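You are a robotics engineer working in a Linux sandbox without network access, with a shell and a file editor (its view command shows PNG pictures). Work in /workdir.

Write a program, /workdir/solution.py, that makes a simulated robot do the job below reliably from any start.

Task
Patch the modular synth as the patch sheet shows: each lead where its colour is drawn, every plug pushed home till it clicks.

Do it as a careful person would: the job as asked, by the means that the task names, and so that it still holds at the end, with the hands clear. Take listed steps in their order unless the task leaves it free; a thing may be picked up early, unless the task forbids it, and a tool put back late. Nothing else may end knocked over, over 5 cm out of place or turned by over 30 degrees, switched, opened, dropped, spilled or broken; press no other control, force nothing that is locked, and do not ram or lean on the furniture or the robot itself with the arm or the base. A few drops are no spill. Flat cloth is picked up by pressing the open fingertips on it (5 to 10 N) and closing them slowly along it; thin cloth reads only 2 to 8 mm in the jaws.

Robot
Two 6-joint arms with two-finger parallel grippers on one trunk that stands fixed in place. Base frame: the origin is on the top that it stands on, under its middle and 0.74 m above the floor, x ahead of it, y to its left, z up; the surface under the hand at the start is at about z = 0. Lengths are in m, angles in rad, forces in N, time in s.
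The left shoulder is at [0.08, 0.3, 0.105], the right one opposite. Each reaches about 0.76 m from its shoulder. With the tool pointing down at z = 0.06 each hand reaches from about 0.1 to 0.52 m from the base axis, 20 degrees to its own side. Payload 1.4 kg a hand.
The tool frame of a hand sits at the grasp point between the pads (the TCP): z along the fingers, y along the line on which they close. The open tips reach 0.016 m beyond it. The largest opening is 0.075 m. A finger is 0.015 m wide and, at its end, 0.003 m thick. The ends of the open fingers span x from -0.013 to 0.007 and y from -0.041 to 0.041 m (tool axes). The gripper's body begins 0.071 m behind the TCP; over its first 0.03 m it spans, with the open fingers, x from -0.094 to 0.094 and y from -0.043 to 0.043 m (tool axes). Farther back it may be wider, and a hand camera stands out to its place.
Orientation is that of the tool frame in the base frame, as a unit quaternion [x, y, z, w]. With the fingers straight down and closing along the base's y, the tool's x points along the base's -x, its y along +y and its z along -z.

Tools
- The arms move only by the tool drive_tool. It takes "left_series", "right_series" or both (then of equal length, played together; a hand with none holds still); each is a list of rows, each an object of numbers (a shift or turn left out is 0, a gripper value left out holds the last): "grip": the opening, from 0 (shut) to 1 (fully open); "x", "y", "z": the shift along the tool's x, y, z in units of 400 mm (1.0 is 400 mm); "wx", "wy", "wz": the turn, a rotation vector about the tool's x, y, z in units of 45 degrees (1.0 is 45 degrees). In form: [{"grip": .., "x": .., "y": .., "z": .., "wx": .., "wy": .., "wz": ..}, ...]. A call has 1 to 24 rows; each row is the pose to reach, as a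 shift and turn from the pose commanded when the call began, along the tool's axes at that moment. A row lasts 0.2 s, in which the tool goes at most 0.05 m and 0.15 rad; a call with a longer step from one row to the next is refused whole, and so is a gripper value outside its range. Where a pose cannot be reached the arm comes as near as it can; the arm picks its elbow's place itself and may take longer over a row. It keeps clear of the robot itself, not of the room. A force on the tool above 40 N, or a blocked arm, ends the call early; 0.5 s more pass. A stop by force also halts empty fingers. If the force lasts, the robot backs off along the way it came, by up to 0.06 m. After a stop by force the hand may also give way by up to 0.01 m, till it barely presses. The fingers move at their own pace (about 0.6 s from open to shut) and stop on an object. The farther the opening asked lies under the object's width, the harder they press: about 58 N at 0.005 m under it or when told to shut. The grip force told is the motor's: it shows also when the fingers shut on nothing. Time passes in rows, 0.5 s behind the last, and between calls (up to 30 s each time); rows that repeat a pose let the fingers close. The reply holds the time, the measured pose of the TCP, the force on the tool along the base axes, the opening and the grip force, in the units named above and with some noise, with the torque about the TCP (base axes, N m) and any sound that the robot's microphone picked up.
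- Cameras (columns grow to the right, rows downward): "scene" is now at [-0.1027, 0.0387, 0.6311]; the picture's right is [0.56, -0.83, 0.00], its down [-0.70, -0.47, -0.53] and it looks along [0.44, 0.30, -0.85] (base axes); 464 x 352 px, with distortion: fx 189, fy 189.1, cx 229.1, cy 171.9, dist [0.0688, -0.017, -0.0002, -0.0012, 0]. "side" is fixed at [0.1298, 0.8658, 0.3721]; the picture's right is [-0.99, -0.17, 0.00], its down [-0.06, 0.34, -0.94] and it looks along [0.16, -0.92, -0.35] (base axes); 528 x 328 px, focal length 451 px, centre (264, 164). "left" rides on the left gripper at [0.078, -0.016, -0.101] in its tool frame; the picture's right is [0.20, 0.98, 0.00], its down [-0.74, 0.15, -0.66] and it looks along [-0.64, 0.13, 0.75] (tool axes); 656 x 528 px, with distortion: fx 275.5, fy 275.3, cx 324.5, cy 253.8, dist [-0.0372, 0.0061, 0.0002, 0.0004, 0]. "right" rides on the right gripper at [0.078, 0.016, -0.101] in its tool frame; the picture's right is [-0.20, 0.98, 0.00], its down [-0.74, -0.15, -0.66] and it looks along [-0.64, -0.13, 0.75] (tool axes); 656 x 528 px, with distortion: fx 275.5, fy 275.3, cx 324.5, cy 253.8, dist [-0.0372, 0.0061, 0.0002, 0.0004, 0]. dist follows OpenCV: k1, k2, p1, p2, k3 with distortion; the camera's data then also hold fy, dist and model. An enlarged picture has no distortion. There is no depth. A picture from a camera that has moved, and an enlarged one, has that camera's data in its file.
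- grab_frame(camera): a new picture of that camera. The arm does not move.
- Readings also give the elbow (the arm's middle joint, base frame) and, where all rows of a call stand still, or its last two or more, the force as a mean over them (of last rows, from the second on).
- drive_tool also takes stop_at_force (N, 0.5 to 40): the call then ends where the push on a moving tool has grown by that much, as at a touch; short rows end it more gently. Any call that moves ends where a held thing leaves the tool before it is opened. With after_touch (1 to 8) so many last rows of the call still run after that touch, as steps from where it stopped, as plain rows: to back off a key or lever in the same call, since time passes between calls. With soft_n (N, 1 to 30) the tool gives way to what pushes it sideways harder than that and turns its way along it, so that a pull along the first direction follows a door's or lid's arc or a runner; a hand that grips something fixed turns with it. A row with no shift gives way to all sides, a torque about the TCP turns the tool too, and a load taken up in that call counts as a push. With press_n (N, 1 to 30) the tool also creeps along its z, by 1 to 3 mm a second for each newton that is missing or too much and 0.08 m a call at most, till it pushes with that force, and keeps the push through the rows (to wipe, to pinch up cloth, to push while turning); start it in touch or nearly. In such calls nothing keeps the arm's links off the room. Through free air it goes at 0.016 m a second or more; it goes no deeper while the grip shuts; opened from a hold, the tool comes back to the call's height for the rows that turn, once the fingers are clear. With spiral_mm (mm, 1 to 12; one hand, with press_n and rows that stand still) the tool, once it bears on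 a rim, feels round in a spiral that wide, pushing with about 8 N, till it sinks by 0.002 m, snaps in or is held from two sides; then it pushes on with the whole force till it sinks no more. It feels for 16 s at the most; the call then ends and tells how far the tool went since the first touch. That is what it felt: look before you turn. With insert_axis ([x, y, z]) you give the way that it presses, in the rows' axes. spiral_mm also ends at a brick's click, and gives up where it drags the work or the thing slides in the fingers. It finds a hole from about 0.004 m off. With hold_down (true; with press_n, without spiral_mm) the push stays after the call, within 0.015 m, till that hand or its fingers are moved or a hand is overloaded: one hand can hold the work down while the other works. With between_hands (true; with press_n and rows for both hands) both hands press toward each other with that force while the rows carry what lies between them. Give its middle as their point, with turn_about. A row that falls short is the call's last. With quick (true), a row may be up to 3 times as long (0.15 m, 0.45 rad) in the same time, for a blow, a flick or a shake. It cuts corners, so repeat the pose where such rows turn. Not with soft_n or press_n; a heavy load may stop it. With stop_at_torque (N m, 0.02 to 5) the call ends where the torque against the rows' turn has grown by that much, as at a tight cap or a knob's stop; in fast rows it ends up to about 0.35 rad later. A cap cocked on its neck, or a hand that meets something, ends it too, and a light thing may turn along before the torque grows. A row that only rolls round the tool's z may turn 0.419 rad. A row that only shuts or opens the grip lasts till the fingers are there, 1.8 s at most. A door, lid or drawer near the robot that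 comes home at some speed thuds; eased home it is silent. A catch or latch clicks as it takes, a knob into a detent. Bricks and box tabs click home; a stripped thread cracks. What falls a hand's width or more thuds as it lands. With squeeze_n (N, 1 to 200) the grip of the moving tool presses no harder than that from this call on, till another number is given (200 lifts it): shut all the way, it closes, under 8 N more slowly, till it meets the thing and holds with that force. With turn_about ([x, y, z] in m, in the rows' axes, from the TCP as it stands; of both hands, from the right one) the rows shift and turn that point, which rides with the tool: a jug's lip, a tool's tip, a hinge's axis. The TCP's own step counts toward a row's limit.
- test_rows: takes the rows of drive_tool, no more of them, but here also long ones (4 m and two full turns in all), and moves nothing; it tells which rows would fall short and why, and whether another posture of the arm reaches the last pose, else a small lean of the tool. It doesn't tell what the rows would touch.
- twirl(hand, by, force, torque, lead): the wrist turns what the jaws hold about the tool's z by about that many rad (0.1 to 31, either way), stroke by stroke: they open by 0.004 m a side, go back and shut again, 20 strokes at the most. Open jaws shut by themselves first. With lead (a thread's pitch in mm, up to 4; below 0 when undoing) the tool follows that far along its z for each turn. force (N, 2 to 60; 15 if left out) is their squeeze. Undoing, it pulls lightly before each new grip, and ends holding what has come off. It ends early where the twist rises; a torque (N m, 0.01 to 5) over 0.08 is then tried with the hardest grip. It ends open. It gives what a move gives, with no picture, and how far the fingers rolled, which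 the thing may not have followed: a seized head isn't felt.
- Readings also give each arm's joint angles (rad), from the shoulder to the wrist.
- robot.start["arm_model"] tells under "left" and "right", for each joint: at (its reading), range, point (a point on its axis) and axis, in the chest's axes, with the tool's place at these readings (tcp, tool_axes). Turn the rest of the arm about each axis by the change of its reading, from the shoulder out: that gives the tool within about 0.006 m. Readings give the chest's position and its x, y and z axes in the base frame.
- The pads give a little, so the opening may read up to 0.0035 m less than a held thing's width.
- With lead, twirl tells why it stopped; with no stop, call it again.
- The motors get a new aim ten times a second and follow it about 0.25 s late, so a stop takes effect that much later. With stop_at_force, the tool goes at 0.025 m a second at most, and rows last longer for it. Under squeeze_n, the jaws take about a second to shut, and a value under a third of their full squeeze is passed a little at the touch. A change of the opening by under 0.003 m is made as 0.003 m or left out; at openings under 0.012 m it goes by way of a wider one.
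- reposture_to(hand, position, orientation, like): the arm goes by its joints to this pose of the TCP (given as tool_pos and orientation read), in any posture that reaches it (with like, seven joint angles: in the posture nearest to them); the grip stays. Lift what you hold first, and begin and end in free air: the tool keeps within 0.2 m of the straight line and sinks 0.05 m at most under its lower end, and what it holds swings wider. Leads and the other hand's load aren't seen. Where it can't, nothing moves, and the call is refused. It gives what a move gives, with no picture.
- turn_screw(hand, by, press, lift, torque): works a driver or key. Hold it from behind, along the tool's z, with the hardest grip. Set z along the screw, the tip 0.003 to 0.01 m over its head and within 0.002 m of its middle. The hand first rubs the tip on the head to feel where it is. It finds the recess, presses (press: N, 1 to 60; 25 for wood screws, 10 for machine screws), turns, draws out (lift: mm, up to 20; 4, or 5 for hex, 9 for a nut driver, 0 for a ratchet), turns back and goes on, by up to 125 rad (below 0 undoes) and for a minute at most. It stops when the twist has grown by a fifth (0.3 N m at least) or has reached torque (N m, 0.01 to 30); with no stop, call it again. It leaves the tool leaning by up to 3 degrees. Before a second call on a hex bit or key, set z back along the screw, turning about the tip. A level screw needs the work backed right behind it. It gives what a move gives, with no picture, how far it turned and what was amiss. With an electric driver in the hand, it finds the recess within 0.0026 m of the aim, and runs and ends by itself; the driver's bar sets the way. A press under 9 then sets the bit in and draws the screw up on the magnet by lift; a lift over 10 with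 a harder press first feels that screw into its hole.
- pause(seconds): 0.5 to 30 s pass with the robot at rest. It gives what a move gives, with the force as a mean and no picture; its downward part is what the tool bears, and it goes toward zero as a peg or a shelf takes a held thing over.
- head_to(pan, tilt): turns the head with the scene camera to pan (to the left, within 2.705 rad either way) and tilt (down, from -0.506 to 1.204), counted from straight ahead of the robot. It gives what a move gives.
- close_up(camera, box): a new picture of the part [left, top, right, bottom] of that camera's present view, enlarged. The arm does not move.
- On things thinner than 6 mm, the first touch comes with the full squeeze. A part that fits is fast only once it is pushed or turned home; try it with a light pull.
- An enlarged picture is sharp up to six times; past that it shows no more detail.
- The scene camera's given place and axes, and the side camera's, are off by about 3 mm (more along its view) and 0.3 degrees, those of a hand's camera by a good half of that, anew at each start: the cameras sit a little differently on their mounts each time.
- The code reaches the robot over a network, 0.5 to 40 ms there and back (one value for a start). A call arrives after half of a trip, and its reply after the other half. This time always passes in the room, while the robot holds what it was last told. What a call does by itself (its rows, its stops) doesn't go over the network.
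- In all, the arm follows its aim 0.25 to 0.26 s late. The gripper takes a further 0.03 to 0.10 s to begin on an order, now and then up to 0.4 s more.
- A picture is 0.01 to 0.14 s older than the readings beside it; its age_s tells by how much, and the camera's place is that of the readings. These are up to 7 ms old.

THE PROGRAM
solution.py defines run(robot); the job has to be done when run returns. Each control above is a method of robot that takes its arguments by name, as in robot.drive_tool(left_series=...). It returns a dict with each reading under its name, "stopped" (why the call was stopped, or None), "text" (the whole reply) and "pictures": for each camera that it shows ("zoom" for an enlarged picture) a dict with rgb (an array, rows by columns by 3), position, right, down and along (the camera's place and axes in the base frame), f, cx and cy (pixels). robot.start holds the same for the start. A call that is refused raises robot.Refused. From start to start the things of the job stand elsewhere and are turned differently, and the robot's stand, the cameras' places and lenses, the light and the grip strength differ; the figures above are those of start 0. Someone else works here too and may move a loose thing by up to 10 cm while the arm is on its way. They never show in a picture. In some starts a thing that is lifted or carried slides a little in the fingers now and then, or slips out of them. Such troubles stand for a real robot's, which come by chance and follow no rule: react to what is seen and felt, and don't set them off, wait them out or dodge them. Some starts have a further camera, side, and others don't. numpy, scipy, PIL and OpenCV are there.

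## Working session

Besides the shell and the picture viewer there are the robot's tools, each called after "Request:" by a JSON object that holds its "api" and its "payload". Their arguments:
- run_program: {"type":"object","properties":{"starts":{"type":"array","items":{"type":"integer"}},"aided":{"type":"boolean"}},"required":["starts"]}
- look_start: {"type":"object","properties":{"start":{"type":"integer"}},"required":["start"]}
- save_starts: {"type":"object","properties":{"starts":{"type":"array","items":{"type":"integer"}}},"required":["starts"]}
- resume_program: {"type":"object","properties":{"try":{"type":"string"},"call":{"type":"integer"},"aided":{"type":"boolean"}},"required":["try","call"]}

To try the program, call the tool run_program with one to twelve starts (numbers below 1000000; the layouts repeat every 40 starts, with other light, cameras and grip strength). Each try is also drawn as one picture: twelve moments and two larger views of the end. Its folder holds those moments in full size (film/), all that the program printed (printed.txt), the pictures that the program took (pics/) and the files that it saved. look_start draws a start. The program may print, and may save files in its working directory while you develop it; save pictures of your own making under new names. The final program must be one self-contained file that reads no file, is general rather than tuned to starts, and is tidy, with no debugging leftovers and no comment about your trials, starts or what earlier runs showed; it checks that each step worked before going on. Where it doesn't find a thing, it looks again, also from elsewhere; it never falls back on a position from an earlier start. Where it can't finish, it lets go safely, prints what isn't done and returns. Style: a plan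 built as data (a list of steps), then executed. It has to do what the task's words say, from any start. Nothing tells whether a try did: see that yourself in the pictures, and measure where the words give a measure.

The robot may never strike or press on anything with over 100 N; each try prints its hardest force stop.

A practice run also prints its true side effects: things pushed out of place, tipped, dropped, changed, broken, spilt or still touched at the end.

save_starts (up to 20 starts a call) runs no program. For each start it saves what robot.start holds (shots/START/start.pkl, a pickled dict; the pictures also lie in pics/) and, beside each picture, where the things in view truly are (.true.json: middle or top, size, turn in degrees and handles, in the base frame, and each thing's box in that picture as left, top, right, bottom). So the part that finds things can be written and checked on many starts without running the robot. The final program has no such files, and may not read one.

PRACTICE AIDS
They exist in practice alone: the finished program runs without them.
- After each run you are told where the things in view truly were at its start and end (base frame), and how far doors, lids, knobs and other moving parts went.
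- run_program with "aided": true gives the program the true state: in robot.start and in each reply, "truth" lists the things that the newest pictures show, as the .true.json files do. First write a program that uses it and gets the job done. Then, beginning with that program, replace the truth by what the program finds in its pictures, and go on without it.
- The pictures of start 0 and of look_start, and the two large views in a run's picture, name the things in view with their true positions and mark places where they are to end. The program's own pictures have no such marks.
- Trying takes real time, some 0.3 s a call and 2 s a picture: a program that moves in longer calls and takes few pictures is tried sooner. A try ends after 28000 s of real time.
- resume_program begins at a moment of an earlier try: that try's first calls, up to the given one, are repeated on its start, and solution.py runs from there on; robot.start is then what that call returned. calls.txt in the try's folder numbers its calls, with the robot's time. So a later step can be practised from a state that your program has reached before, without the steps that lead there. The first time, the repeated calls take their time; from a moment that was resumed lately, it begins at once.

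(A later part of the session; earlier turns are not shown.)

```bash
cd /workdir; ls; ls dev | head -100; wc -l src/*.py; diff <(cat src/a_base.py src/b_panel.py src/c_plug.py src/d_table.py src/e_arm.py src/f_job.py) runs/048_start28/solution.py | head -200
```

```text
dev
pics
runs
shots
solution.py
src
start0
__pycache__
arm.py
build.py
c1.py
c2.py
c3.py
c4.py
c5.py
c6.py
c7.py
cov.py
crop.py
e1.py
e2.py
e3.py
e35.py
e36.py
e4.py
e40.py
e41.py
e42.py
e5.py
e6.py
ed.py
fin.py
ids.py
k1.py
k2.py
k3.py
k4.py
k5.py
k6.py
k7.py
k8.py
k9.py
kin.py
l1.py
lay.py
lay2.py
lib.py
m1.py
m2.py
m3.py
m4.py
m5.py
main.py
mix.py
mont.py
p1.py
p2.py
p28b.py
p28c.py
p3.py
p4.py
p5.py
panel.py
pics.py
plug.py
probe2.pkl
probe28.py
r1.py
r35.py
resume_base.py
see.py
show.py
sn.py
sol_034.py
sol_037.py
sol_042.py
src_026
src_027
src_029
src_030
src_034
src_037
src_042
st1.py
st2.py
st3.py
st4.py
st5.py
st6.py
st7.py
st8.py
st9.py
t1.py
t2.py
t3.py
t4.py
t5.py
tr.py
u1.py
uh.py
v
  170 src/a_base.py
  151 src/b_panel.py
  129 src/c_plug.py
   90 src/d_table.py
  296 src/e_arm.py
  732 src/f_job.py
   74 src/z_debug.py
 1642 total
553c553
< SAG = np.array([0.008, 0, 0.025])
---
> SAG = np.array([0.008, 0, 0.02])
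758,766c758,773
<         """Bring a heavy thing through these poses, aiming higher by as much as the arm gives way."""
<         path = self.line(shifted(lifted, SAG), 0.008)
<         self.stride(path)
<         self.job.note("heave", self.pose()[:3, 3], (lifted - self.pose())[:3, 3] * 1000, self.force(), self.opening())  #D
<         sag, path = SAG + UP * (lifted - self.pose())[2, 3], path[-1:]
<         for M in (shifted(lifted, sag), shifted(moved, sag), lowered):
<             path += self.line(M, 0.008, path[-1])
<         self.stride(path[1:])
<         self.job.note("heave", self.pose()[:3, 3], self.force(), self.opening())  #D
---
>         """Bring a heavy thing through these poses, each joint aiming beyond its place by as much as it gives way."""
>         def glide(*marks):
>             legs = [np.linspace(a, b, int(abs(b - a).max() / 0.04) + 2)[1:] for a, b in zip(marks, marks[1:])]
>             self.stride(np.vstack(legs))
>             self.job.note("heave", self.pose()[:3, 3], self.force(), self.opening())  #D
>             return marks[-1]
> 
>         aim = self.joints()
>         lifted, moved, lowered, sag = [self.solve(M, aim)[0] for M in (lifted, moved, lowered, shifted(self.pose(), SAG))]
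>         sag -= aim
>         for _ in range(3):
>             aim = glide(aim, lifted + sag)
>             if self.pose()[2, 3] > self.forward(lifted)[2, 3] - 0.004:
>                 break
>             sag += lifted - self.joints()
>         glide(aim, moved + sag, lowered)
1454c1461
<         left, panel, cheek = self.left, self.panel, on_panel((146 * end, -27))
---
>         left, panel, cheek = self.left, self.panel, on_panel((146 * end, -25))
1461c1468
<             R = rot(UP * -0.08 * end) @ axes(-panel[:3, 2], -panel[:3, 1]) @ rot([0, np.radians(33), 0])
---
>             R = axes(-panel[:3, 2], -panel[:3, 1]) @ rot([0, np.radians(33), 0])
1466c1473
<         if self.clearance(left, on_cheek(0.012), 0.02) < 0:
---
>         if self.clearance(left, on_cheek(0.012), 0.022) < 0:
1468c1475
<         left.grip(0.02)
---
>         left.grip(0.022)
1479c1486
<         left.grip(0.02)
---
>         left.grip(0.022)
1568a1576,1658
> 
> 
> import os, traceback, pickle
> np.set_printoptions(precision=3, suppress=True, linewidth=200)
> _log = open("trace.txt", "a", buffering=1)
> _n = [0, 0]
> 
> 
> def _fmt(a):
>     if isinstance(a, np.ndarray):
>         return str(a.round(1) if abs(a).max() > 1.5 else a.round(3))
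>     return str(a).replace("np.float64", "").replace("array", "")
> 
> 
> def _note(self, *args, picture=None, plug=None, panel=None, table=None):
>     tag = ""
>     if picture is not None or table is not None:
>         _n[0] += 1
>         tag = f"<{_n[0]:03d}>"
>         os.makedirs("dbg", exist_ok=True)
>         if picture is not None:
>             im = picture.rgb.astype(np.uint8).copy()
>             if plug is not None:
>                 for part in (BODY, TAPER, rings((0, 1.75), (13, 1.75), (14, 0.6))):
>                     cv2.polylines(im, [(cv2.convexHull(picture.project(apply(plug, part)).astype(np.float32)) * 16).astype(np.int32)], True, (255, 0, 255), 1, cv2.LINE_AA, 4)
>             if panel is not None:
>                 for uv in picture.project(apply(panel, on_panel(list(JACKS.values())))):
>                     cv2.circle(im, tuple((uv * 16).astype(int).tolist()), 24, (0, 255, 255), -1, cv2.LINE_AA, 4)
>         else:
>             tm = self.table
>             im = sum(tm.layers[c][..., None] * np.array(col) for c, col in zip(COLOURS, ((255, 0, 0), (0, 255, 0), (60, 100, 255), (255, 255, 0))))
>             im = np.clip(im + (1 - tm.open[..., None]) * 50, 0, 255).astype(np.uint8)
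>             for P in table:
>                 a, b = tm.shadow(apply(P, [PLUG_TAIL, PLUG_TIP])).astype(int)
>                 cv2.arrowedLine(im, tuple(a.tolist()), tuple(b.tolist()), (255, 255, 255), 1)
>             im = im[::-1, ::-1].copy()
>         cv2.imwrite(f"dbg/{_n[0]:03d}.jpg", im[:, :, ::-1])
>     print(f"[{_n[1]}] {self.reply['time_s']}", tag, *[_fmt(a) for a in args], file=_log)
> 
> 
> def _trace(self, arm, q):
>     r = self.reply
>     extra = [l for l in r["text"].split("\n") if not l.startswith(("left_", "right_", "chest", "head", "time_s", "left joints allow", "right joints allow"))]
>     _note(self, "  ", arm.name, arm.pose()[:3, 3], "err", ((arm.pose()[:3, 3] - arm.forward(q)[:3, 3]) * 1000).round(1).tolist(), "F", r[arm.name + "_ft_force"], "w", arm.opening(), *extra)
> 
> 
> class _Counted:
>     def __init__(self, robot):
>         self._robot = robot
> 
>     def __getattr__(self, name):
>         f = getattr(self._robot, name)
>         if name in ("start", "Refused"):
>             return f
> 
>         def g(**k):
>             _n[1] += 1
>             return f(**k)
>         return g
> 
> 
> def _snap(self):
>     _note(self, "snap", picture=self.scene_view([0.3, 0.13, 0.12], 0.28))
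> 
> 
> Job.note, Job.trace, Job.snap = _note, _trace, _snap
> _run = run
> 
> 
> def run(robot):
>     try:
>         _run(_Counted(robot))
>     except Exception:
>         print(traceback.format_exc()[-600:])
> 
> def _run(robot):
>     job = Job(robot)
>     job.begin()
>     plan = make_plan(job)
>     for _ in range(6):
>         if plan[0].jack not in job.plugged:
>             job.plug_in(plan[0])
>     job.survey()
```

```bash
cd /workdir; cat src/e_arm.py
```

```text
# ---------------------------------------------------------------- the arms

JOINTS = [0, 1, 3, 4, 5, 6]
FRICTION_LAG = np.array([8, 13, 18, 22, 14, 13]) * 1e-3
FULL_OPENING = 0.075
GRASP = np.array([0.002, 0, 0.012])
FINGERTIP = 0.0175
SILHOUETTE = np.array([(0, -8, 17), (0, 8, 17), (18, -29, -66), (18, 29, -66), (18, -30, -105), (18, 30, -105)]) * MM
LEAD_REACH = 0.29
SPARE = 0.07
OVERHEAD = 0.17
STRIDE, TENSION, LANDING = 0.045, 6.0, 16.0
SAG = np.array([0.008, 0, 0.025])
BOWS = sorted((np.array([a, b, c]) for a in (0, -0.15, -0.35, 0.15) for b in (0, -0.15, -0.35, 0.2)
               for c in (0, -0.3, 0.3)), key=norm)


class Setback(Exception):
    """A step didn't work; the text tells what was seen or felt."""


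def as_rows(origin, poses):
    steps = [inv(origin) @ M for M in poses]
    return [dict(zip(("x", "y", "z", "wx", "wy", "wz"), np.r_[M[:3, 3] / 0.4, rotvec(M[:3, :3]) / (np.pi / 4)].tolist()))
            for M in steps]


class Arm:
    """One arm with its camera. Its joints trail their aim by a lag that is learned and allowed for."""

    def __init__(self, job, name):
        self.job, self.name = job, name
        self.side = 1 if name == "left" else -1
        start = job.reply
        model, chest = start["arm_model"][name], np.array(start["chest position"])
        self.zero = np.array(model["at"])[JOINTS]
        self.limits = np.array(model["range"])[JOINTS].T
        self.pivots = np.array(model["point"])[JOINTS] + chest
        self.axes = np.array([unit(model["axis"][j]) for j in JOINTS])
        self.home = pose(Rotation.from_matrix(np.array(model["tool_axes"]).T).as_matrix(), model["tcp"] + chest)
        self.mount = np.array([0.0777, -0.016 * self.side, -0.1006])
        self.first_view = Picture(start["pictures"][name])
        self.first_pose = self.pose()
        self.camera_error = self.first_view.position - apply(self.first_pose, self.mount)
        self.cast = self.first_view.table_colour()
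        self.lag = np.c_[np.zeros(6), FRICTION_LAG]
        self.doubt = np.tile(np.diag([0.015, 0.005]) ** 2, (6, 1, 1))
        self.aim = self.joints()

    def pose(self):
        reply = self.job.reply
        return pose(Rotation.from_quat(reply[self.name + "_orientation"]).as_matrix(), reply[self.name + "_tool_pos"])

    def opening(self):
        return self.job.reply[self.name + "_gripper_width"]

    def force(self):
        return np.array(self.job.reply[self.name + "_ft_force"])

    def load(self):
        return norm(self.force())

    def joints(self):
        return self.solve(self.pose(), np.array(self.job.reply[self.name + "_joint angles"])[JOINTS])[0]

    def forward(self, q, with_axes=False):
        M, pivots, axes_ = np.eye(4), [], []
        for pivot, axis, angle in zip(self.pivots, self.axes, q - self.zero):
            pivots.append(apply(M, pivot))
            axes_.append(M[:3, :3] @ axis)
            M = M @ pose(rot(axis * angle), pivot, pivot)
        return (M @ self.home, np.array(pivots), np.array(axes_)) if with_axes else M @ self.home

    def solve(self, M, q):
        """Joint angles near q for the pose M, and how far they keep from their limits (below 0: out of reach)."""
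        for _ in range(30):
            now, pivots, axes_ = self.forward(q, True)
            error = np.r_[M[:3, 3] - now[:3, 3], 0.2 * rotvec(M[:3, :3] @ now[:3, :3].T)]
            if norm(error) < 2e-5:
                break
            J = np.r_[np.cross(axes_, now[:3, 3] - pivots).T, 0.2 * axes_.T]
            dq = J.T @ np.linalg.solve(J @ J.T + 1e-5 * np.eye(6), error)
            q = q + dq * min(1, 0.4 / abs(dq).max())
        q = np.r_[q[:5], (q[5] + np.pi) % (2 * np.pi) - np.pi]
        return q, min((q - self.limits[0]).min(), (self.limits[1] - q).min()) if norm(error) < 1e-3 else -1.0

    def reach(self, M):
        return max((self.solve(M, self.zero + change) for change in (0, np.array([0, -0.5, 0.7, -1.5, 0, 0]))),
                   key=lambda solution: solution[1])

    def nearest(self, M, q):
        """Joint angles well within their limits that keep the grasp point at its place in M and give up some turn."""
        def error(angles):
            now = self.forward(angles)
            return np.r_[(apply(M, GRASP) - apply(now, GRASP)) / MM, 30 * rotvec(M[:3, :3] @ now[:3, :3].T), 6 * (angles - q)]

        low, high = self.limits + [[SPARE], [-SPARE]]
        fit = least_squares(error, np.clip(q, low + 1e-4, high - 1e-4), bounds=(low, high), max_nfev=30)
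        if norm(fit.fun[:6]) > 12:
            raise Setback(f"a pose is out of the {self.name} arm's reach")
        return fit.x

    def may_take(self, q):
        """Whether the robot's own check, which knows its body, lets the arm go to these joint angles."""
        path = np.linspace(self.joints(), q, 9)[1:]
        rows = as_rows(self.forward(self.aim), [self.forward(q) for q in path])
        with suppress(self.job.robot.Refused):
            return f"{len(rows)} (row" not in self.job.robot.test_rows(**{self.name + "_series": rows})["text"]
        return False

    def drive(self, rows, **options):
        """After a stop, the robot takes the measured poses of both arms as their aims."""
        reply = self.job.call("drive_tool", **{self.name + "_series": rows}, **options)
        self.job.heard += "".join(line for line in reply["text"].splitlines() if line.startswith("heard"))
        if reply["stopped"]:
            for arm in (self.job.left, self.job.right):
                arm.aim = arm.joints()
                arm.doubt[:, 0, 0] += 0.005 ** 2
        return reply

    def push(self, by, force):
        """Go this way, given in the tool's axes, or only till the force is reached. Tells whether it was."""
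        n = round(norm(by) / 0.006)
        self.aim = self.solve(self.forward(self.aim) @ pose(np.eye(3), by), self.aim)[0]
        rows = [dict(zip("xyz", (by / 0.4 * (i + 1) / n).tolist())) for i in range(n)]
        return bool(self.drive(rows, stop_at_force=force)["stopped"])

    def stride(self, path, **stop):
        """Go through these joint angles; tells how far each joint's aim then leads it, from -1 to 1."""
        q, aims = self.joints(), [self.aim]
        lead = np.clip((self.aim - q - self.lag[:, 0]) / self.lag[:, 1], -1, 1)
        for next_q in path:
            lead, q = np.clip(lead + 10 * (next_q - q) / self.lag[:, 1], -1, 1), next_q
            aim = q + self.lag[:, 0] + lead * self.lag[:, 1]
            distance, angle = apart(self.forward(aims[-1]), self.forward(aim))
            aims += list(np.linspace(aims[-1], aim, int(max(distance / 0.04, angle / 0.12)) + 2)[1:])
        aims += aims[-1:]
        for i in range(1, len(aims), 24):
            poses = [self.forward(aim) for aim in [self.aim, *aims[i:i + 24]]]
            self.aim = aims[:i + 24][-1]
            reply = self.drive(as_rows(poses[0], poses[1:]), **stop)
            arrived = apart(self.pose(), poses[-1])[0] < 0.02
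            if reply["stopped"] and stop:
                self.job.note("touched", self.name, reply["stopped"][:90])  #D
                return 0 * lead
            if reply["stopped"]:
                # An arm may be called blocked although it has arrived and nothing presses on it.
                if "blocked" not in reply["stopped"] or not arrived or self.load() > TENSION:
                    raise Setback(f"the {self.name} arm was stopped: {reply['stopped']}")
                self.job.note("called blocked", self.name, self.force())  #D
                lead = 0 * lead
            elif "out of reach" in reply["text"] and not arrived:
                self.aim = self.joints() + self.lag[:, 0] + lead * self.lag[:, 1]
                return 0 * lead
        return lead

    def follow(self, path, span=STRIDE):
        """Go through these joint angles `span` at a time, and step back where something holds the hand."""
        path = [self.joints(), *path]
        marks = np.array([apply(self.forward(q), [GRASP, self.mount]) for q in path])
        begun = 0
        for i in range(1, len(path)):
            if i + 1 < len(path) and norm(marks[i + 1] - marks[begun], axis=1).max() < span:
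                continue
            before = self.load()
            lead = self.stride(path[begun + 1:i + 1])
            deflection = apply(self.pose(), GRASP) - marks[i, 0]
            if self.load() > max(TENSION, before - 1) and deflection @ unit(self.force()) > 0.007:
                self.job.trace(self, path[i])  #D
                self.job.snap()  #D
                self.stride(path[max(begun - 1, 0):i][::-1])
                self.job.tugs += 1
                raise Setback(f"something holds the {self.name} hand back")
            begun = i
        self.job.trace(self, path[-1])  #D
        self.learn_lag(lead, norm(path[-1] - path[0]))

    def learn_lag(self, lead, travelled):
        """A Kalman step on each joint's offset and friction lag, from where the joint came to rest."""
        self.doubt += np.diag([0.006, 0.003]) ** 2 * min(travelled + 0.1, 1)
        for j, seen in enumerate(self.aim - self.joints()):
            if abs(lead[j]) == 1:
                h = np.array([1, lead[j]])
                gain = self.doubt[j] @ h / (h @ self.doubt[j] @ h + 0.004 ** 2)
                self.lag[j] += gain * (seen - h @ self.lag[j])
                self.doubt[j] -= np.outer(gain, h @ self.doubt[j])
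        self.lag[:, 1] = np.clip(self.lag[:, 1], 0.5 * FRICTION_LAG, 2 * FRICTION_LAG)

    def line(self, target, step, start=None):
        """Joint angles along the straight line to this pose, from where the arm is or from other joint angles."""
        path = [self.joints() if start is None else start]
        origin = self.forward(path[0])
        distance, angle = apart(origin, target)
        n = int(max(distance / step, angle / 0.09)) + 1
        for i in range(n):
            M = between(origin, target, (i + 1) / n)
            q, margin = self.solve(M, path[-1])
            path.append(q if margin > SPARE else self.nearest(M, path[-1]))
        return path[1:]

    def move(self, target, step=0.015):
        self.follow(self.line(target, step))

    def shift(self, by):
        self.move(shifted(self.pose(), by))

    def touch(self, target, step, **stop):
        """Go toward a pose that may lie a little inside something."""
        path = self.line(target, step)
        self.stride(path, **stop)
        self.job.trace(self, path[-1])  #D

    def land(self, target, step=0.005):
        """Like touch, but stop before leaning on what is there."""
        self.touch(target, step, stop_at_force=LANDING)

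    def heave(self, lifted, moved, lowered):
        """Bring a heavy thing through these poses, aiming higher by as much as the arm gives way."""
        path = self.line(shifted(lifted, SAG), 0.008)
        self.stride(path)
        self.job.note("heave", self.pose()[:3, 3], (lifted - self.pose())[:3, 3] * 1000, self.force(), self.opening())  #D
        sag, path = SAG + UP * (lifted - self.pose())[2, 3], path[-1:]
        for M in (shifted(lifted, sag), shifted(moved, sag), lowered):
            path += self.line(M, 0.008, path[-1])
        self.stride(path[1:])
        self.job.note("heave", self.pose()[:3, 3], self.force(), self.opening())  #D

    def travel(self, target, anchor=None, span=STRIDE):
        """Go to this pose by the joints, bowing the way as far as it takes to keep clear and a lead slack."""
        first, (last, margin) = self.joints(), self.reach(target)
        if margin < 0:
            raise Setback(f"a pose is out of the {self.name} arm's reach")
        distance, angle = apart(self.pose(), target)
        n = int(max(distance / 0.03, angle / 0.1, abs(last - first).max() / 0.11)) + 2
        t = np.linspace(0, 1, n + 1)[:, None]
        routes = []
        for bow in BOWS:
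            path = first + (last - first) * t + np.sin(np.pi * t) * np.r_[0, bow, 0, 0]
            path[1:] = np.clip(path[1:], self.limits[0] + SPARE, self.limits[1] - SPARE)
            poses = [self.forward(q) for q in path]
            room = np.array([min(self.job.clearance(self, M, self.opening()),
                                 1 if anchor is None else LEAD_REACH + 0.03 - norm(M[:3, 3] - anchor)) for M in poses])
            wanted = np.minimum(0.03, np.minimum(room[0] + 0.04 * t[:, 0], room[-1] + 0.04 * (1 - t[:, 0])) - 0.002)
            routes.append(((room - wanted).min(), path))
            if routes[-1][0] >= 0:
                break
        self.job.note("route", self.name, len(routes), round(max(r[0] for r in routes), 3))  #D
        self.follow(max(routes, key=lambda route: route[0])[1][1:], span)

    def overhead(self, q):
        """Joint angles from q straight up over the hanging cables, as far as the arm gets."""
        M = self.forward(q)
        for rise in np.array([1, 0.6, 0.3]) * max(0, OVERHEAD - M[2, 3]):
            with suppress(Setback):
                return self.line(shifted(M, UP * rise), 0.02, q)
        return [q]

    def come_down(self, target, anchor=None, span=STRIDE):
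        """Go to this pose from above, so that no cable is swept along."""
        q, margin = self.reach(target)
        if margin < 0:
            raise Setback(f"a pose is out of the {self.name} arm's reach")
        *path, top = [q, *self.overhead(q)]
        self.travel(self.forward(top), anchor, span)
        self.follow(path[::-1])

    def go_up(self):
        self.follow(self.overhead(self.joints()))

    def grip(self, opening):
        """Open or shut the fingers; tells where they came to rest."""
        self.drive([{"grip": opening / FULL_OPENING}] * 2)
        self.doubt[:, 0, 0] += 0.005 ** 2
        self.job.note("grip", self.name, opening, self.opening())  #D
        return self.opening()

    def view(self):
        picture = Picture(self.job.robot.grab_frame(camera=self.name)["pictures"][self.name], self.cast, self.camera_error)
        picture.leave_out(apply(self.pose(), SILHOUETTE))
        return picture

    def close_view(self, point, radius):
        point = apply(self.first_pose @ inv(self.pose()), point)
        return Picture(self.job.close_up(self.name, self.first_view, point, radius), self.cast, self.camera_error)

    def hull(self, opening):
        """Balls (x, y, z, radius) in the tool frame that cover the fingers, and balls for the rest of the hand."""
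        half = opening / MM / 2
        fingers = [(x, side * (half + y), z, r) for side in (-1, 1) for x, y, z, r in (
            (0, 1, 12, 5), (-22, 3, -4, 7), (-41, 6, -21, 9), (-60, 9, -38, 10), (0, 4, -14, 8), (2, 14, -44, 14))]
        body = [(x, y, z, 16) for x, z in ((-74, -60), (-78, -86), (-38, -60), (10, -62)) for y in (-32, 0, 32)]
        body += [(0, 0, z, 40) for z in (-110, -150, -190)]
        body += [(85, -16 * self.side, -105, 18), (55, -11 * self.side, -85, 10)]
        return np.array(fingers) * MM, np.array(body) * MM
```

```bash
cd /workdir; cat src/f_job.py | head -380
```

```text
# ---------------------------------------------------------------- the job

CLUTTER = 0.015
PLUG_WIDTH, PIN_WIDTH, CHEEK_WIDTH = (0.008, 0.0118), (0.0008, 0.0045), (0.007, 0.014)
PICK_OPENING = 0.022
# The angles between plug and fingers at which a plug may be picked up, each with its cost.
SKEWS = {-55: 0, -60: 0.05, -65: 0.1, -51: 0.15, 80: 0.05, 90: 0.1, 70: 0.1, 100: 0.3, 108: 0.5,
         118: 1.1, 128: 1.1, -85: 1.1, -105: 1.1, -118: 1.1}
# Beyond this skew the right hand can't take the plug, which is then only moved to a freer place.
HANDY_SKEWS = (-70, 110)
LEANS = (0, -12, 12, -24, 24)
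PIN_HOLD, BODY_HOLD = UP * (FINGERTIP + 0.003), UP * (FINGERTIP + 0.010)
HANGING_LENGTH = 0.355
RAKE_LENGTH = 0.08
# The plan is gone through once for each of these numbers, with so many attempts at each step that is still open.
ROUNDS = (4, 4, 3)
PATIENCE = 20

# `loops` names the other leads that will hang from the panel by the time this lead's second plug is picked up.
Step = namedtuple("Step", "colour jack loops")
Way = namedtuple("Way", "cost skew lean offset")


def meetings(anchor):
    """The plug's poses where it changes hands: above the hanging loops and within its lead's reach."""
    aside = 0 if anchor is None else np.clip(anchor[1] - 0.29, 0, 0.045)
    return (plug_at([0.29, 0.07 + aside, 0.19], heading(-118 + 180 * aside)),
            plug_at([0.295, 0.065 + aside, 0.195], heading(-76 + 200 * aside)))


def holding(plug, side, skew):
    """The left tool's pose that holds this plug from `side`, the plug at `skew` degrees to the fingers.

    With a skew below 0 the plug points away from the hand's camera, with one above 0 toward it.
    """
    ahead, a = plug[:3, 2], np.radians(skew)
    side = unit(side - ahead * (side @ ahead)) * np.sign(skew)
    R = axes(ahead * np.cos(a) - side * np.sin(a), ahead * np.sin(a) + side * np.cos(a))
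    return pose(R, apply(plug, UP * (-0.018 if skew < 0 else -0.014)), GRASP)


def leaning(plug, degrees):
    """Upward, turned about the plug's axis."""
    return rot(plug[:3, 2] * np.radians(degrees)) @ UP


def on_pin(plug, gap=0.0):
    """The right tool's pose that holds this plug by its pin, or waits `gap` before that."""
    ahead = plug[:3, 2]
    return pose(axes(-ahead, np.cross(ahead, leaning(plug, 45))), apply(plug, UP * gap), PIN_HOLD)


def from_behind(plug, gap=0.0):
    """The left tool's pose that holds this plug along its fingers, or waits `gap` beside and behind that.

    The camera is rolled out to the right, since below the fingers it would catch in the hanging cable.
    """
    side = leaning(plug, -55)
    return pose(axes(plug[:3, 2], -side), apply(plug, UP * -0.6 * gap) + side * gap, BODY_HOLD)


def resting(arm):
    outward = heading(35 if arm.side > 0 else 15)
    return pose(axes(0.7 * outward - 0.7 * UP, -UP), [0.3, 0.45, 0.2] if arm.side > 0 else [0.3, -0.24, 0.2])


class Job:
    def __init__(self, robot):
        self.robot, self.reply = robot, robot.start
        self.left, self.right = Arm(self, "left"), Arm(self, "right")
        self.scene = Picture(robot.start["pictures"]["scene"])
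        self.cast = self.scene.table_colour()
        self.panel = None
        self.table = None
        self.patch = {}
        self.plugged = {}
        self.heard = ""
        self.holder = None
        self.held = None
        self.skew = None
        self.setbacks = 0
        self.tugs = 0
        self.stood = None
        self.tried = []
        self.misreading = {"left": np.zeros(3), "right": np.zeros(3)}

    def note(self, *args, **more): pass  #D
    def trace(self, *args): pass  #D
    def snap(self, *args): pass  #D
    def call(self, control, **arguments):
        try:
            self.reply = getattr(self.robot, control)(**arguments)
        except self.robot.Refused as refusal:
            raise Setback(f"{control} was refused: {refusal}") from refusal
        return self.reply

    def close_up(self, camera, view, point, radius):
        """An enlarged picture of what lies within `radius` of the point in this view of the camera."""
        half = view.size / 2 * min(1.0, 2 * radius / MM * view.scale(point) / view.size[0])
        centre = np.clip(view.project(point), half, view.size - half)
        box = np.round(np.r_[centre - half, centre + half]).astype(int).tolist()
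        return self.robot.close_up(camera=camera, box=box)["pictures"]["zoom"]

    def scene_view(self, point, radius):
        return Picture(self.close_up("scene", self.scene, np.array(point), radius), self.cast)

    # ---- what is where

    def seated(self, jack):
        """The pose of a plug that is home in this jack."""
        return plug_at(apply(self.panel, on_panel(JACKS[jack])), -self.panel[:3, 2])

    def anchor(self, colour):
        """Where this lead's cable leaves a plug that is already home, if one is."""
        ends = [apply(self.seated(jack), PLUG_TAIL) for jack, c in self.plugged.items() if c == colour]
        return ends[0] if ends else None

    def under_loop(self, colour, places):
        """How likely these places on the table are to lie under this lead once it is patched, from 0 to 1."""
        u, v, h = apply(inv(self.panel), places).T
        left, right = sorted(JACKS[jack][0] * MM for jack in self.patch[colour])
        beside, beyond = np.maximum(left - u, u - right), (h - v) * np.sqrt(0.5) - 0.18
        return np.clip(1 - np.maximum(beside, beyond) / 0.05, 0, 1)

    def off_synth(self, place):
        """The level direction that leads from the synth's foot to this place, and the distance."""
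        u, v, h = apply(inv(self.panel), place)
        gap = np.array([u, (v - h) * np.sqrt(0.5)])
        gap -= np.clip(gap, [-0.152, -0.046], [0.152, 0.085]) + [0, 1e-4]
        return unit(self.panel[:3, 0] * gap[0] + np.cross(UP, self.panel[:3, 0]) * gap[1]), norm(gap)

    def raised(self, M, height):
        """The pose M lifted off the table; next to the synth it backs away as it rises."""
        away, distance = self.off_synth(M[:3, 3])
        return shifted(M, UP * height + away * max(0, height - 0.02) * np.clip((0.11 - distance) / 0.04, 0, 1))

    def clearance(self, arm, M, opening, over_table=True):
        """How far the hand at M keeps from the table, its arm's foot, the synth with knobs and plugs, and the sheet."""
        fingers, body = arm.hull(opening)
        balls = np.vstack([fingers, body])
        points, radii = apply(M, balls[:, :3]), balls[:, 3]
        height = points[:, 2] - radii
        foot = norm(points - np.minimum(points * UP, 0.1) - arm.pivots[0] * [1, 1, 0], axis=1) - radii - 0.05
        room = [height[len(fingers):].min() - CLUTTER, height.min() if over_table else 1, foot.min()]
        if self.panel is not None:
            u, v, h = apply(inv(self.panel), points).T
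            back = (v - h) * np.sqrt(0.5)
            outside = np.c_[abs(u) - 0.152, np.max([h - 0.004, -0.046 - back, points[:, 2] - 0.128], 0)]
            synth = norm(np.maximum(outside, 0), axis=1) + np.minimum(outside.max(1), 0)
            sheet = 0.08 + 0.3 * points[:, 2] - back
            posts = [(uv, 0.008, 0.010) for uv in KNOBS]
            posts += [(JACKS[jack], z, 0.007) for jack in self.plugged for z in (0.008, 0.02, 0.032, 0.045)]
            gaps = [norm(np.c_[u, v, h] - on_panel(uv, z), axis=1) - r for uv, z, r in posts]
            room.append((np.min([synth, sheet] + gaps, 0) - radii).min())
        return min(room)

    def withdraw(self, arm):
        """Take an empty hand to its rest. Where a lead holds it back, turn the camera down and rise out of it."""
        for roll in (0, -60, 60):
            with suppress(Setback):
                if apart(arm.pose(), resting(arm))[0] > 0.04:
                    arm.travel(resting(arm))
                return
            with suppress(Setback):
                now = arm.pose()
                level = axes(now[:3, 2] * [1, 1, 0] + 0.01 * heading(0), -UP) @ rot(UP * np.radians(roll))
                arm.travel(pose(level, np.r_[now[:2, 3], max(now[2, 3], 0.17)]))
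                arm.shift(UP * (0.34 - arm.pose()[2, 3]))
        raise Setback(f"the {arm.name} hand doesn't come free")

    def find_synth(self):
        last = [] if self.panel is None else [self.panel[:2, 3]]
        for x, y in last + [(0.45, 0.16), (0.42, -0.05), (0.42, 0.35)]:
            picture = self.scene_view([x + 0.015, y, 0.12], 0.3)
            M, score = search_panel(picture, facing_robot([x, y, PANEL_HEIGHT], PANEL_SLOPE), 170,
                                    range(-18, 19, 3), (0.93, 1, 1.07))
            self.note("synth", round(score, 2), M[:3, 3])  #D
            if score > 0.37:
                M = fit_panel(picture, M)[0]
                ray = M[:3, 3] - picture.position
                place = picture.position + ray * (PANEL_HEIGHT - picture.position[2]) / ray[2]
                yaw = np.arctan2(M[0, 0], -M[1, 0])
                self.panel = pose(rot(UP * yaw) @ facing_robot(place, PANEL_SLOPE)[:3, :3], place)
                self.note("panel at", place, np.degrees(yaw).round(1), picture=picture)  #D
                return picture
        raise Setback("the synth isn't in sight")

    def survey(self):
        """With both hands out of the way, find the synth, see which plugs are still in it and map the table."""
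        self.withdraw(self.right)
        self.withdraw(self.left)
        picture = self.find_synth()
        for jack in list(self.plugged):
            body = picture.project(apply(self.seated(jack), BODY[None] * [0.6, 0.6, 1]))
            if sum(sample(picture.tint(colour), body).mean() for colour in COLOURS) < 0.26:
                self.note("UNSEATED", jack)  #D
                del self.plugged[jack]
        self.map_table([self.scene_view([x, y, 0], 0.23) for x, y in ((0.3, 0), (0.3, 0.33), (0.16, 0.13))])

    def map_table(self, pictures):
        self.table = TableMap(pictures, self.panel, [self.seated(jack) for jack in self.plugged])

    def begin(self):
        self.left.shift([-0.04, 0, 0.03])
        for arm in (self.right, self.left):
            arm.travel(resting(arm), span=1)
        for pan, tilt in ((0.12, 0.9), (0.3, 0.75), (-0.05, 0.8)):
            self.call("head_to", pan=pan, tilt=tilt)
            self.scene = Picture(self.robot.grab_frame(camera="scene")["pictures"]["scene"])
            with suppress(Setback):
                self.survey()
                for radius in (0.3, 0.38):
                    self.patch = read_sheet(self.scene_view(self.panel[:3, 3] + [0.1, 0, 0.13], radius), self.panel)
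                    if self.patch:
                        self.stood = self.panel
                        return
        raise Setback("the synth or its patch sheet can't be made out")

    def watch(self, arm, colour, guess, reach):
        """The pose of the plug that should be near `guess`, as this arm's camera and readings have it."""
        sights = []
        for radius in (0.03 + 0.7 * reach, 0.04 + 1.6 * reach):
            picture = arm.close_view(apply(guess, PLUG_MIDDLE), radius)
            depth = 0.004 + 0.3 * reach
            if self.holder is None:
                plug, match, share = fit_lying(picture, colour, guess, reach, depth)
            elif arm is self.left:
                spotted, match = spot_plug(picture, colour, guess, reach)
                plug, share = fit_plug(picture, colour, spotted, 0.12, depth)
            else:
                spotted, match = spot_plug(picture, colour, guess, reach, 0.007)
                pivots = range(-42, 43, 7) if reach > 0.02 else (-5, 0, 5)
                plug, share = fit_front(picture, colour, spotted, self.left.pose()[:3, 1], pivots, depth)
            self.note("watch", arm.name, round(match, 2), round(share, 2), (plug[:3, 3] - guess[:3, 3]) * 1000, np.degrees(np.cross(guess[:3, 2], plug[:3, 2])).round(), "in tool", (inv(arm.pose()) @ plug)[:3, 3] * 1000, picture=picture, plug=plug)  #D
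            if match > 0.22 and share > 0.28:
                sights.append((share, plug))
                if share > 0.5 or reach < 0.03:
                    break
            reach *= 1.5
        if not sights:
            raise Setback(f"the {arm.name} hand's camera doesn't show the {colour} plug where it should be")
        return max(sights, key=lambda sight: sight[0])[1]

    def holds(self, arm, widths):
        if not widths[0] < arm.opening() < widths[1]:
            raise Setback(f"the {arm.name} hand's opening reads {arm.opening() / MM:.1f} mm: it has no proper hold")

    # ---- picking a plug up

    def tried_at(self, plug):
        """The ways in which a plug was tried for at this place before; None stands for raking."""
        return [way for place, way in self.tried if norm(place - apply(plug, PLUG_MIDDLE)) < 0.012]

    def way_to(self, plug):
        """The cheapest way to pick this plug up, if there is one. A way that was tried here in vain costs more."""
        others = sum(self.table.layers.values())
        others *= 1 - filled(others.shape, self.table.shadow(apply(plug, np.vstack([BODY, TAPER]) * [1.15, 1.15, 1])))
        others += 2 * cv2.erode(others, np.ones((6, 6)))
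        across = np.cross(UP, plug[:3, 2])
        crowding = {}
        for offset in (0, -0.003, 0.003):
            spots = [apply(plug, UP * z) + across * (offset + side * (PICK_OPENING / 2 + d))
                     for side in (-1, 1) for d in (-0.001, 0.002, 0.005) for z in np.arange(-26, -5, 2) * MM]
            crowding[offset] = 2 * sample(others, self.table.shadow(np.array([spots]))).mean() + 30 * abs(offset)
        offset = min(crowding, key=crowding.get)
        ways, tried = [], [way for way in self.tried_at(plug) if way]
        for skew, lean in product(SKEWS, LEANS):
            M = holding(plug, leaning(plug, lean), skew)
            room = min(self.clearance(self.left, self.raised(M, z), PICK_OPENING, False) for z in (0, 0.02, 0.06))
            if room > 0.005:
                q, margin = self.left.reach(self.raised(M, -0.005))
                margin = min(margin, self.left.solve(self.raised(M, 0.06), q)[1])
                cost = (crowding[offset] + SKEWS[skew] + (lean / 35) ** 2
                        + 60 * max(0, 0.02 - room) + 4 * max(0, 0.25 - margin)
                        + sum(0.3 + 0.5 * (abs(way.skew - skew) + abs(way.lean - lean) < 20) for way in tried))
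                if margin > 0.08 and cost < 2.3:
                    ways.append((Way(cost, skew, lean, offset), q))
        return next((way for way, q in sorted(ways, key=lambda way: way[0]) if self.left.may_take(q)), None)

    def find_plugs(self, colour):
        """The loose plugs of this colour with their ways; if the head sees none, as the left hand sees them."""
        loose = 2 - list(self.plugged.values()).count(colour)
        for lookout in (None, [0.28, 0.33, 0.15], [0.28, 0.1, 0.13], [0.2, 0.12, 0.15]):
            if lookout:
                self.left.travel(pose(axes(-UP, -heading(0)), lookout))
                self.map_table([self.left.view()])
            plugs = [(plug, self.way_to(plug)) for plug in self.table.plugs(colour)[:loose]]
            self.note("plugs", colour, self.table.scores[0], [(p[:2, 3], np.degrees(np.arctan2(p[1, 2], p[0, 2])).round(), w and np.round(w, 3)) for p, w in plugs], table=[p for p, _ in plugs])  #D
            if plugs:
                return plugs
        raise Setback(f"no loose {colour} plug is in sight")

    def rake(self, step, plug):
        """Drag a plug that can't be gripped toward open table with the shut fingertips.

        Where they have tried that or can't get behind the plug, they catch its cable instead.
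        """
        left, place = self.left, apply(plug, PLUG_MIDDLE)
        tries = len(self.tried_at(plug)) + (self.off_synth(place)[1] < 0.012)
        self.tried.append((place, None))
        if tries % 3:
            cable = self.table.place(np.argwhere(self.table.layers[step.colour] > 0.5))
            behind_tail = apply(plug, PLUG_TAIL - UP * 0.025 * (tries % 3))
            place = min(cable, key=lambda p: norm(p - behind_tail) + 5 * max(0, 0.024 - self.off_synth(p)[1]))
        away, distance = self.off_synth(place)
        if distance > 0.09:
            away = unit(self.free_spot(step, place) - place + 1e-4 * heading(0))
        elif abs(away @ self.panel[:3, 0]) > 0.7:
            away = unit(away - 0.7 * heading(0))
        beyond = place - apply(plug, PLUG_MIDDLE) - away * np.clip(distance - 0.004, 0.003, 0.022) - UP * PLUG_RADIUS

        def behind(R, height):
            return self.raised(pose(R, apply(plug, PLUG_MIDDLE) + beyond, UP * FINGERTIP), height)

        def merit(R):
            poses = [behind(R, 0.06), behind(R, 0), shifted(behind(R, 0), away * RAKE_LENGTH)]
            room = min(self.clearance(left, M, 0, False) for M in poses[:2])
            return (5 * min(0.2, *(left.reach(M)[1] for M in poses)) + 60 * min(room, 0.01)
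                    - 0.3 * abs(R[:, 0] @ away) + 0.3 * R[:, 2] @ (away - UP))

        R = max((axes(heading(toward) * slant - UP, rot(UP * np.radians(turn)) @ away)
                 for toward in range(-120, 121, 40) for slant in (0.4, 0.8) for turn in (-120, -90, -60, 60, 90, 120)),
                key=merit)
        self.note("rake", tries, place, away, distance, R[:, 2], R[:, 0], merit(R))  #D
        left.grip(0)
        left.come_down(behind(R, 0.06), span=1)
        with suppress(Setback):
            plug = self.watch(left, step.colour, plug, 0.025)
            left.move(behind(R, 0.025))
            plug = self.watch(left, step.colour, plug, 0.008)
        left.land(behind(R, -0.004))
        self.snap()  #D
        with suppress(Setback):
            left.move(shifted(left.pose(), away * RAKE_LENGTH - UP * 0.005), 0.01)
        self.snap()  #D
        left.touch(shifted(left.pose(), UP * 0.06), 0.015)

    def grab(self, colour, plug, way):
        """Steer the left hand down onto this plug by its camera, shut it and lift the plug."""
        left = self.left

        def above(height):
            M = holding(plug, leaning(plug, way.lean), way.skew)
            return self.raised(shifted(M, unit(np.cross(UP, plug[:3, 2])) * way.offset), height)

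        left.grip(PICK_OPENING)
        left.come_down(above(0.06), span=1)
        mapped, plug = plug, self.watch(left, colour, plug, 0.025)
        if plug[:3, 2] @ mapped[:3, 2] < 0.85:
            way = self.way_to(pose(plug[:3, :3], apply(mapped, PLUG_MIDDLE), PLUG_MIDDLE)) or way
            self.note("other way", way)  #D
            left.go_up()
            left.come_down(above(0.06))
            plug = self.watch(left, colour, plug, 0.015)
        for _ in range(3):
            left.move(above(0.018))
            plug = self.watch(left, colour, plug, 0.008)
            if norm((apply(left.pose(), GRASP) - apply(above(0), GRASP))[:2]) < 0.006:
                break
        left.land(above(-0.002))
        short = (apply(left.pose(), GRASP) - apply(above(0), GRASP))[2]
        if short > 0.003 and left.force()[2] < 5:
            left.land(above(-0.002 - short))
        left.grip(0)
        self.held, self.skew = inv(left.pose()) @ plug, way.skew
        self.held[1, 3] = 0
        self.holds(left, PLUG_WIDTH)
        self.holder = left
        left.move(self.raised(left.pose(), 0.06))
        left.go_up()
        self.holds(left, PLUG_WIDTH)

    def pick_up(self, step):
        plugs = self.find_plugs(step.colour)
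        plugs.sort(key=lambda found: found[1].cost - 4 * found[0][0, 3] if found[1] else np.inf)
        (plug, way), *others = plugs
        if not way:
            self.rake(step, plug)
            raise Setback("the plug lay where it can't be gripped and has been raked out first")
        self.tried.append((apply(plug, PLUG_MIDDLE), way))
```

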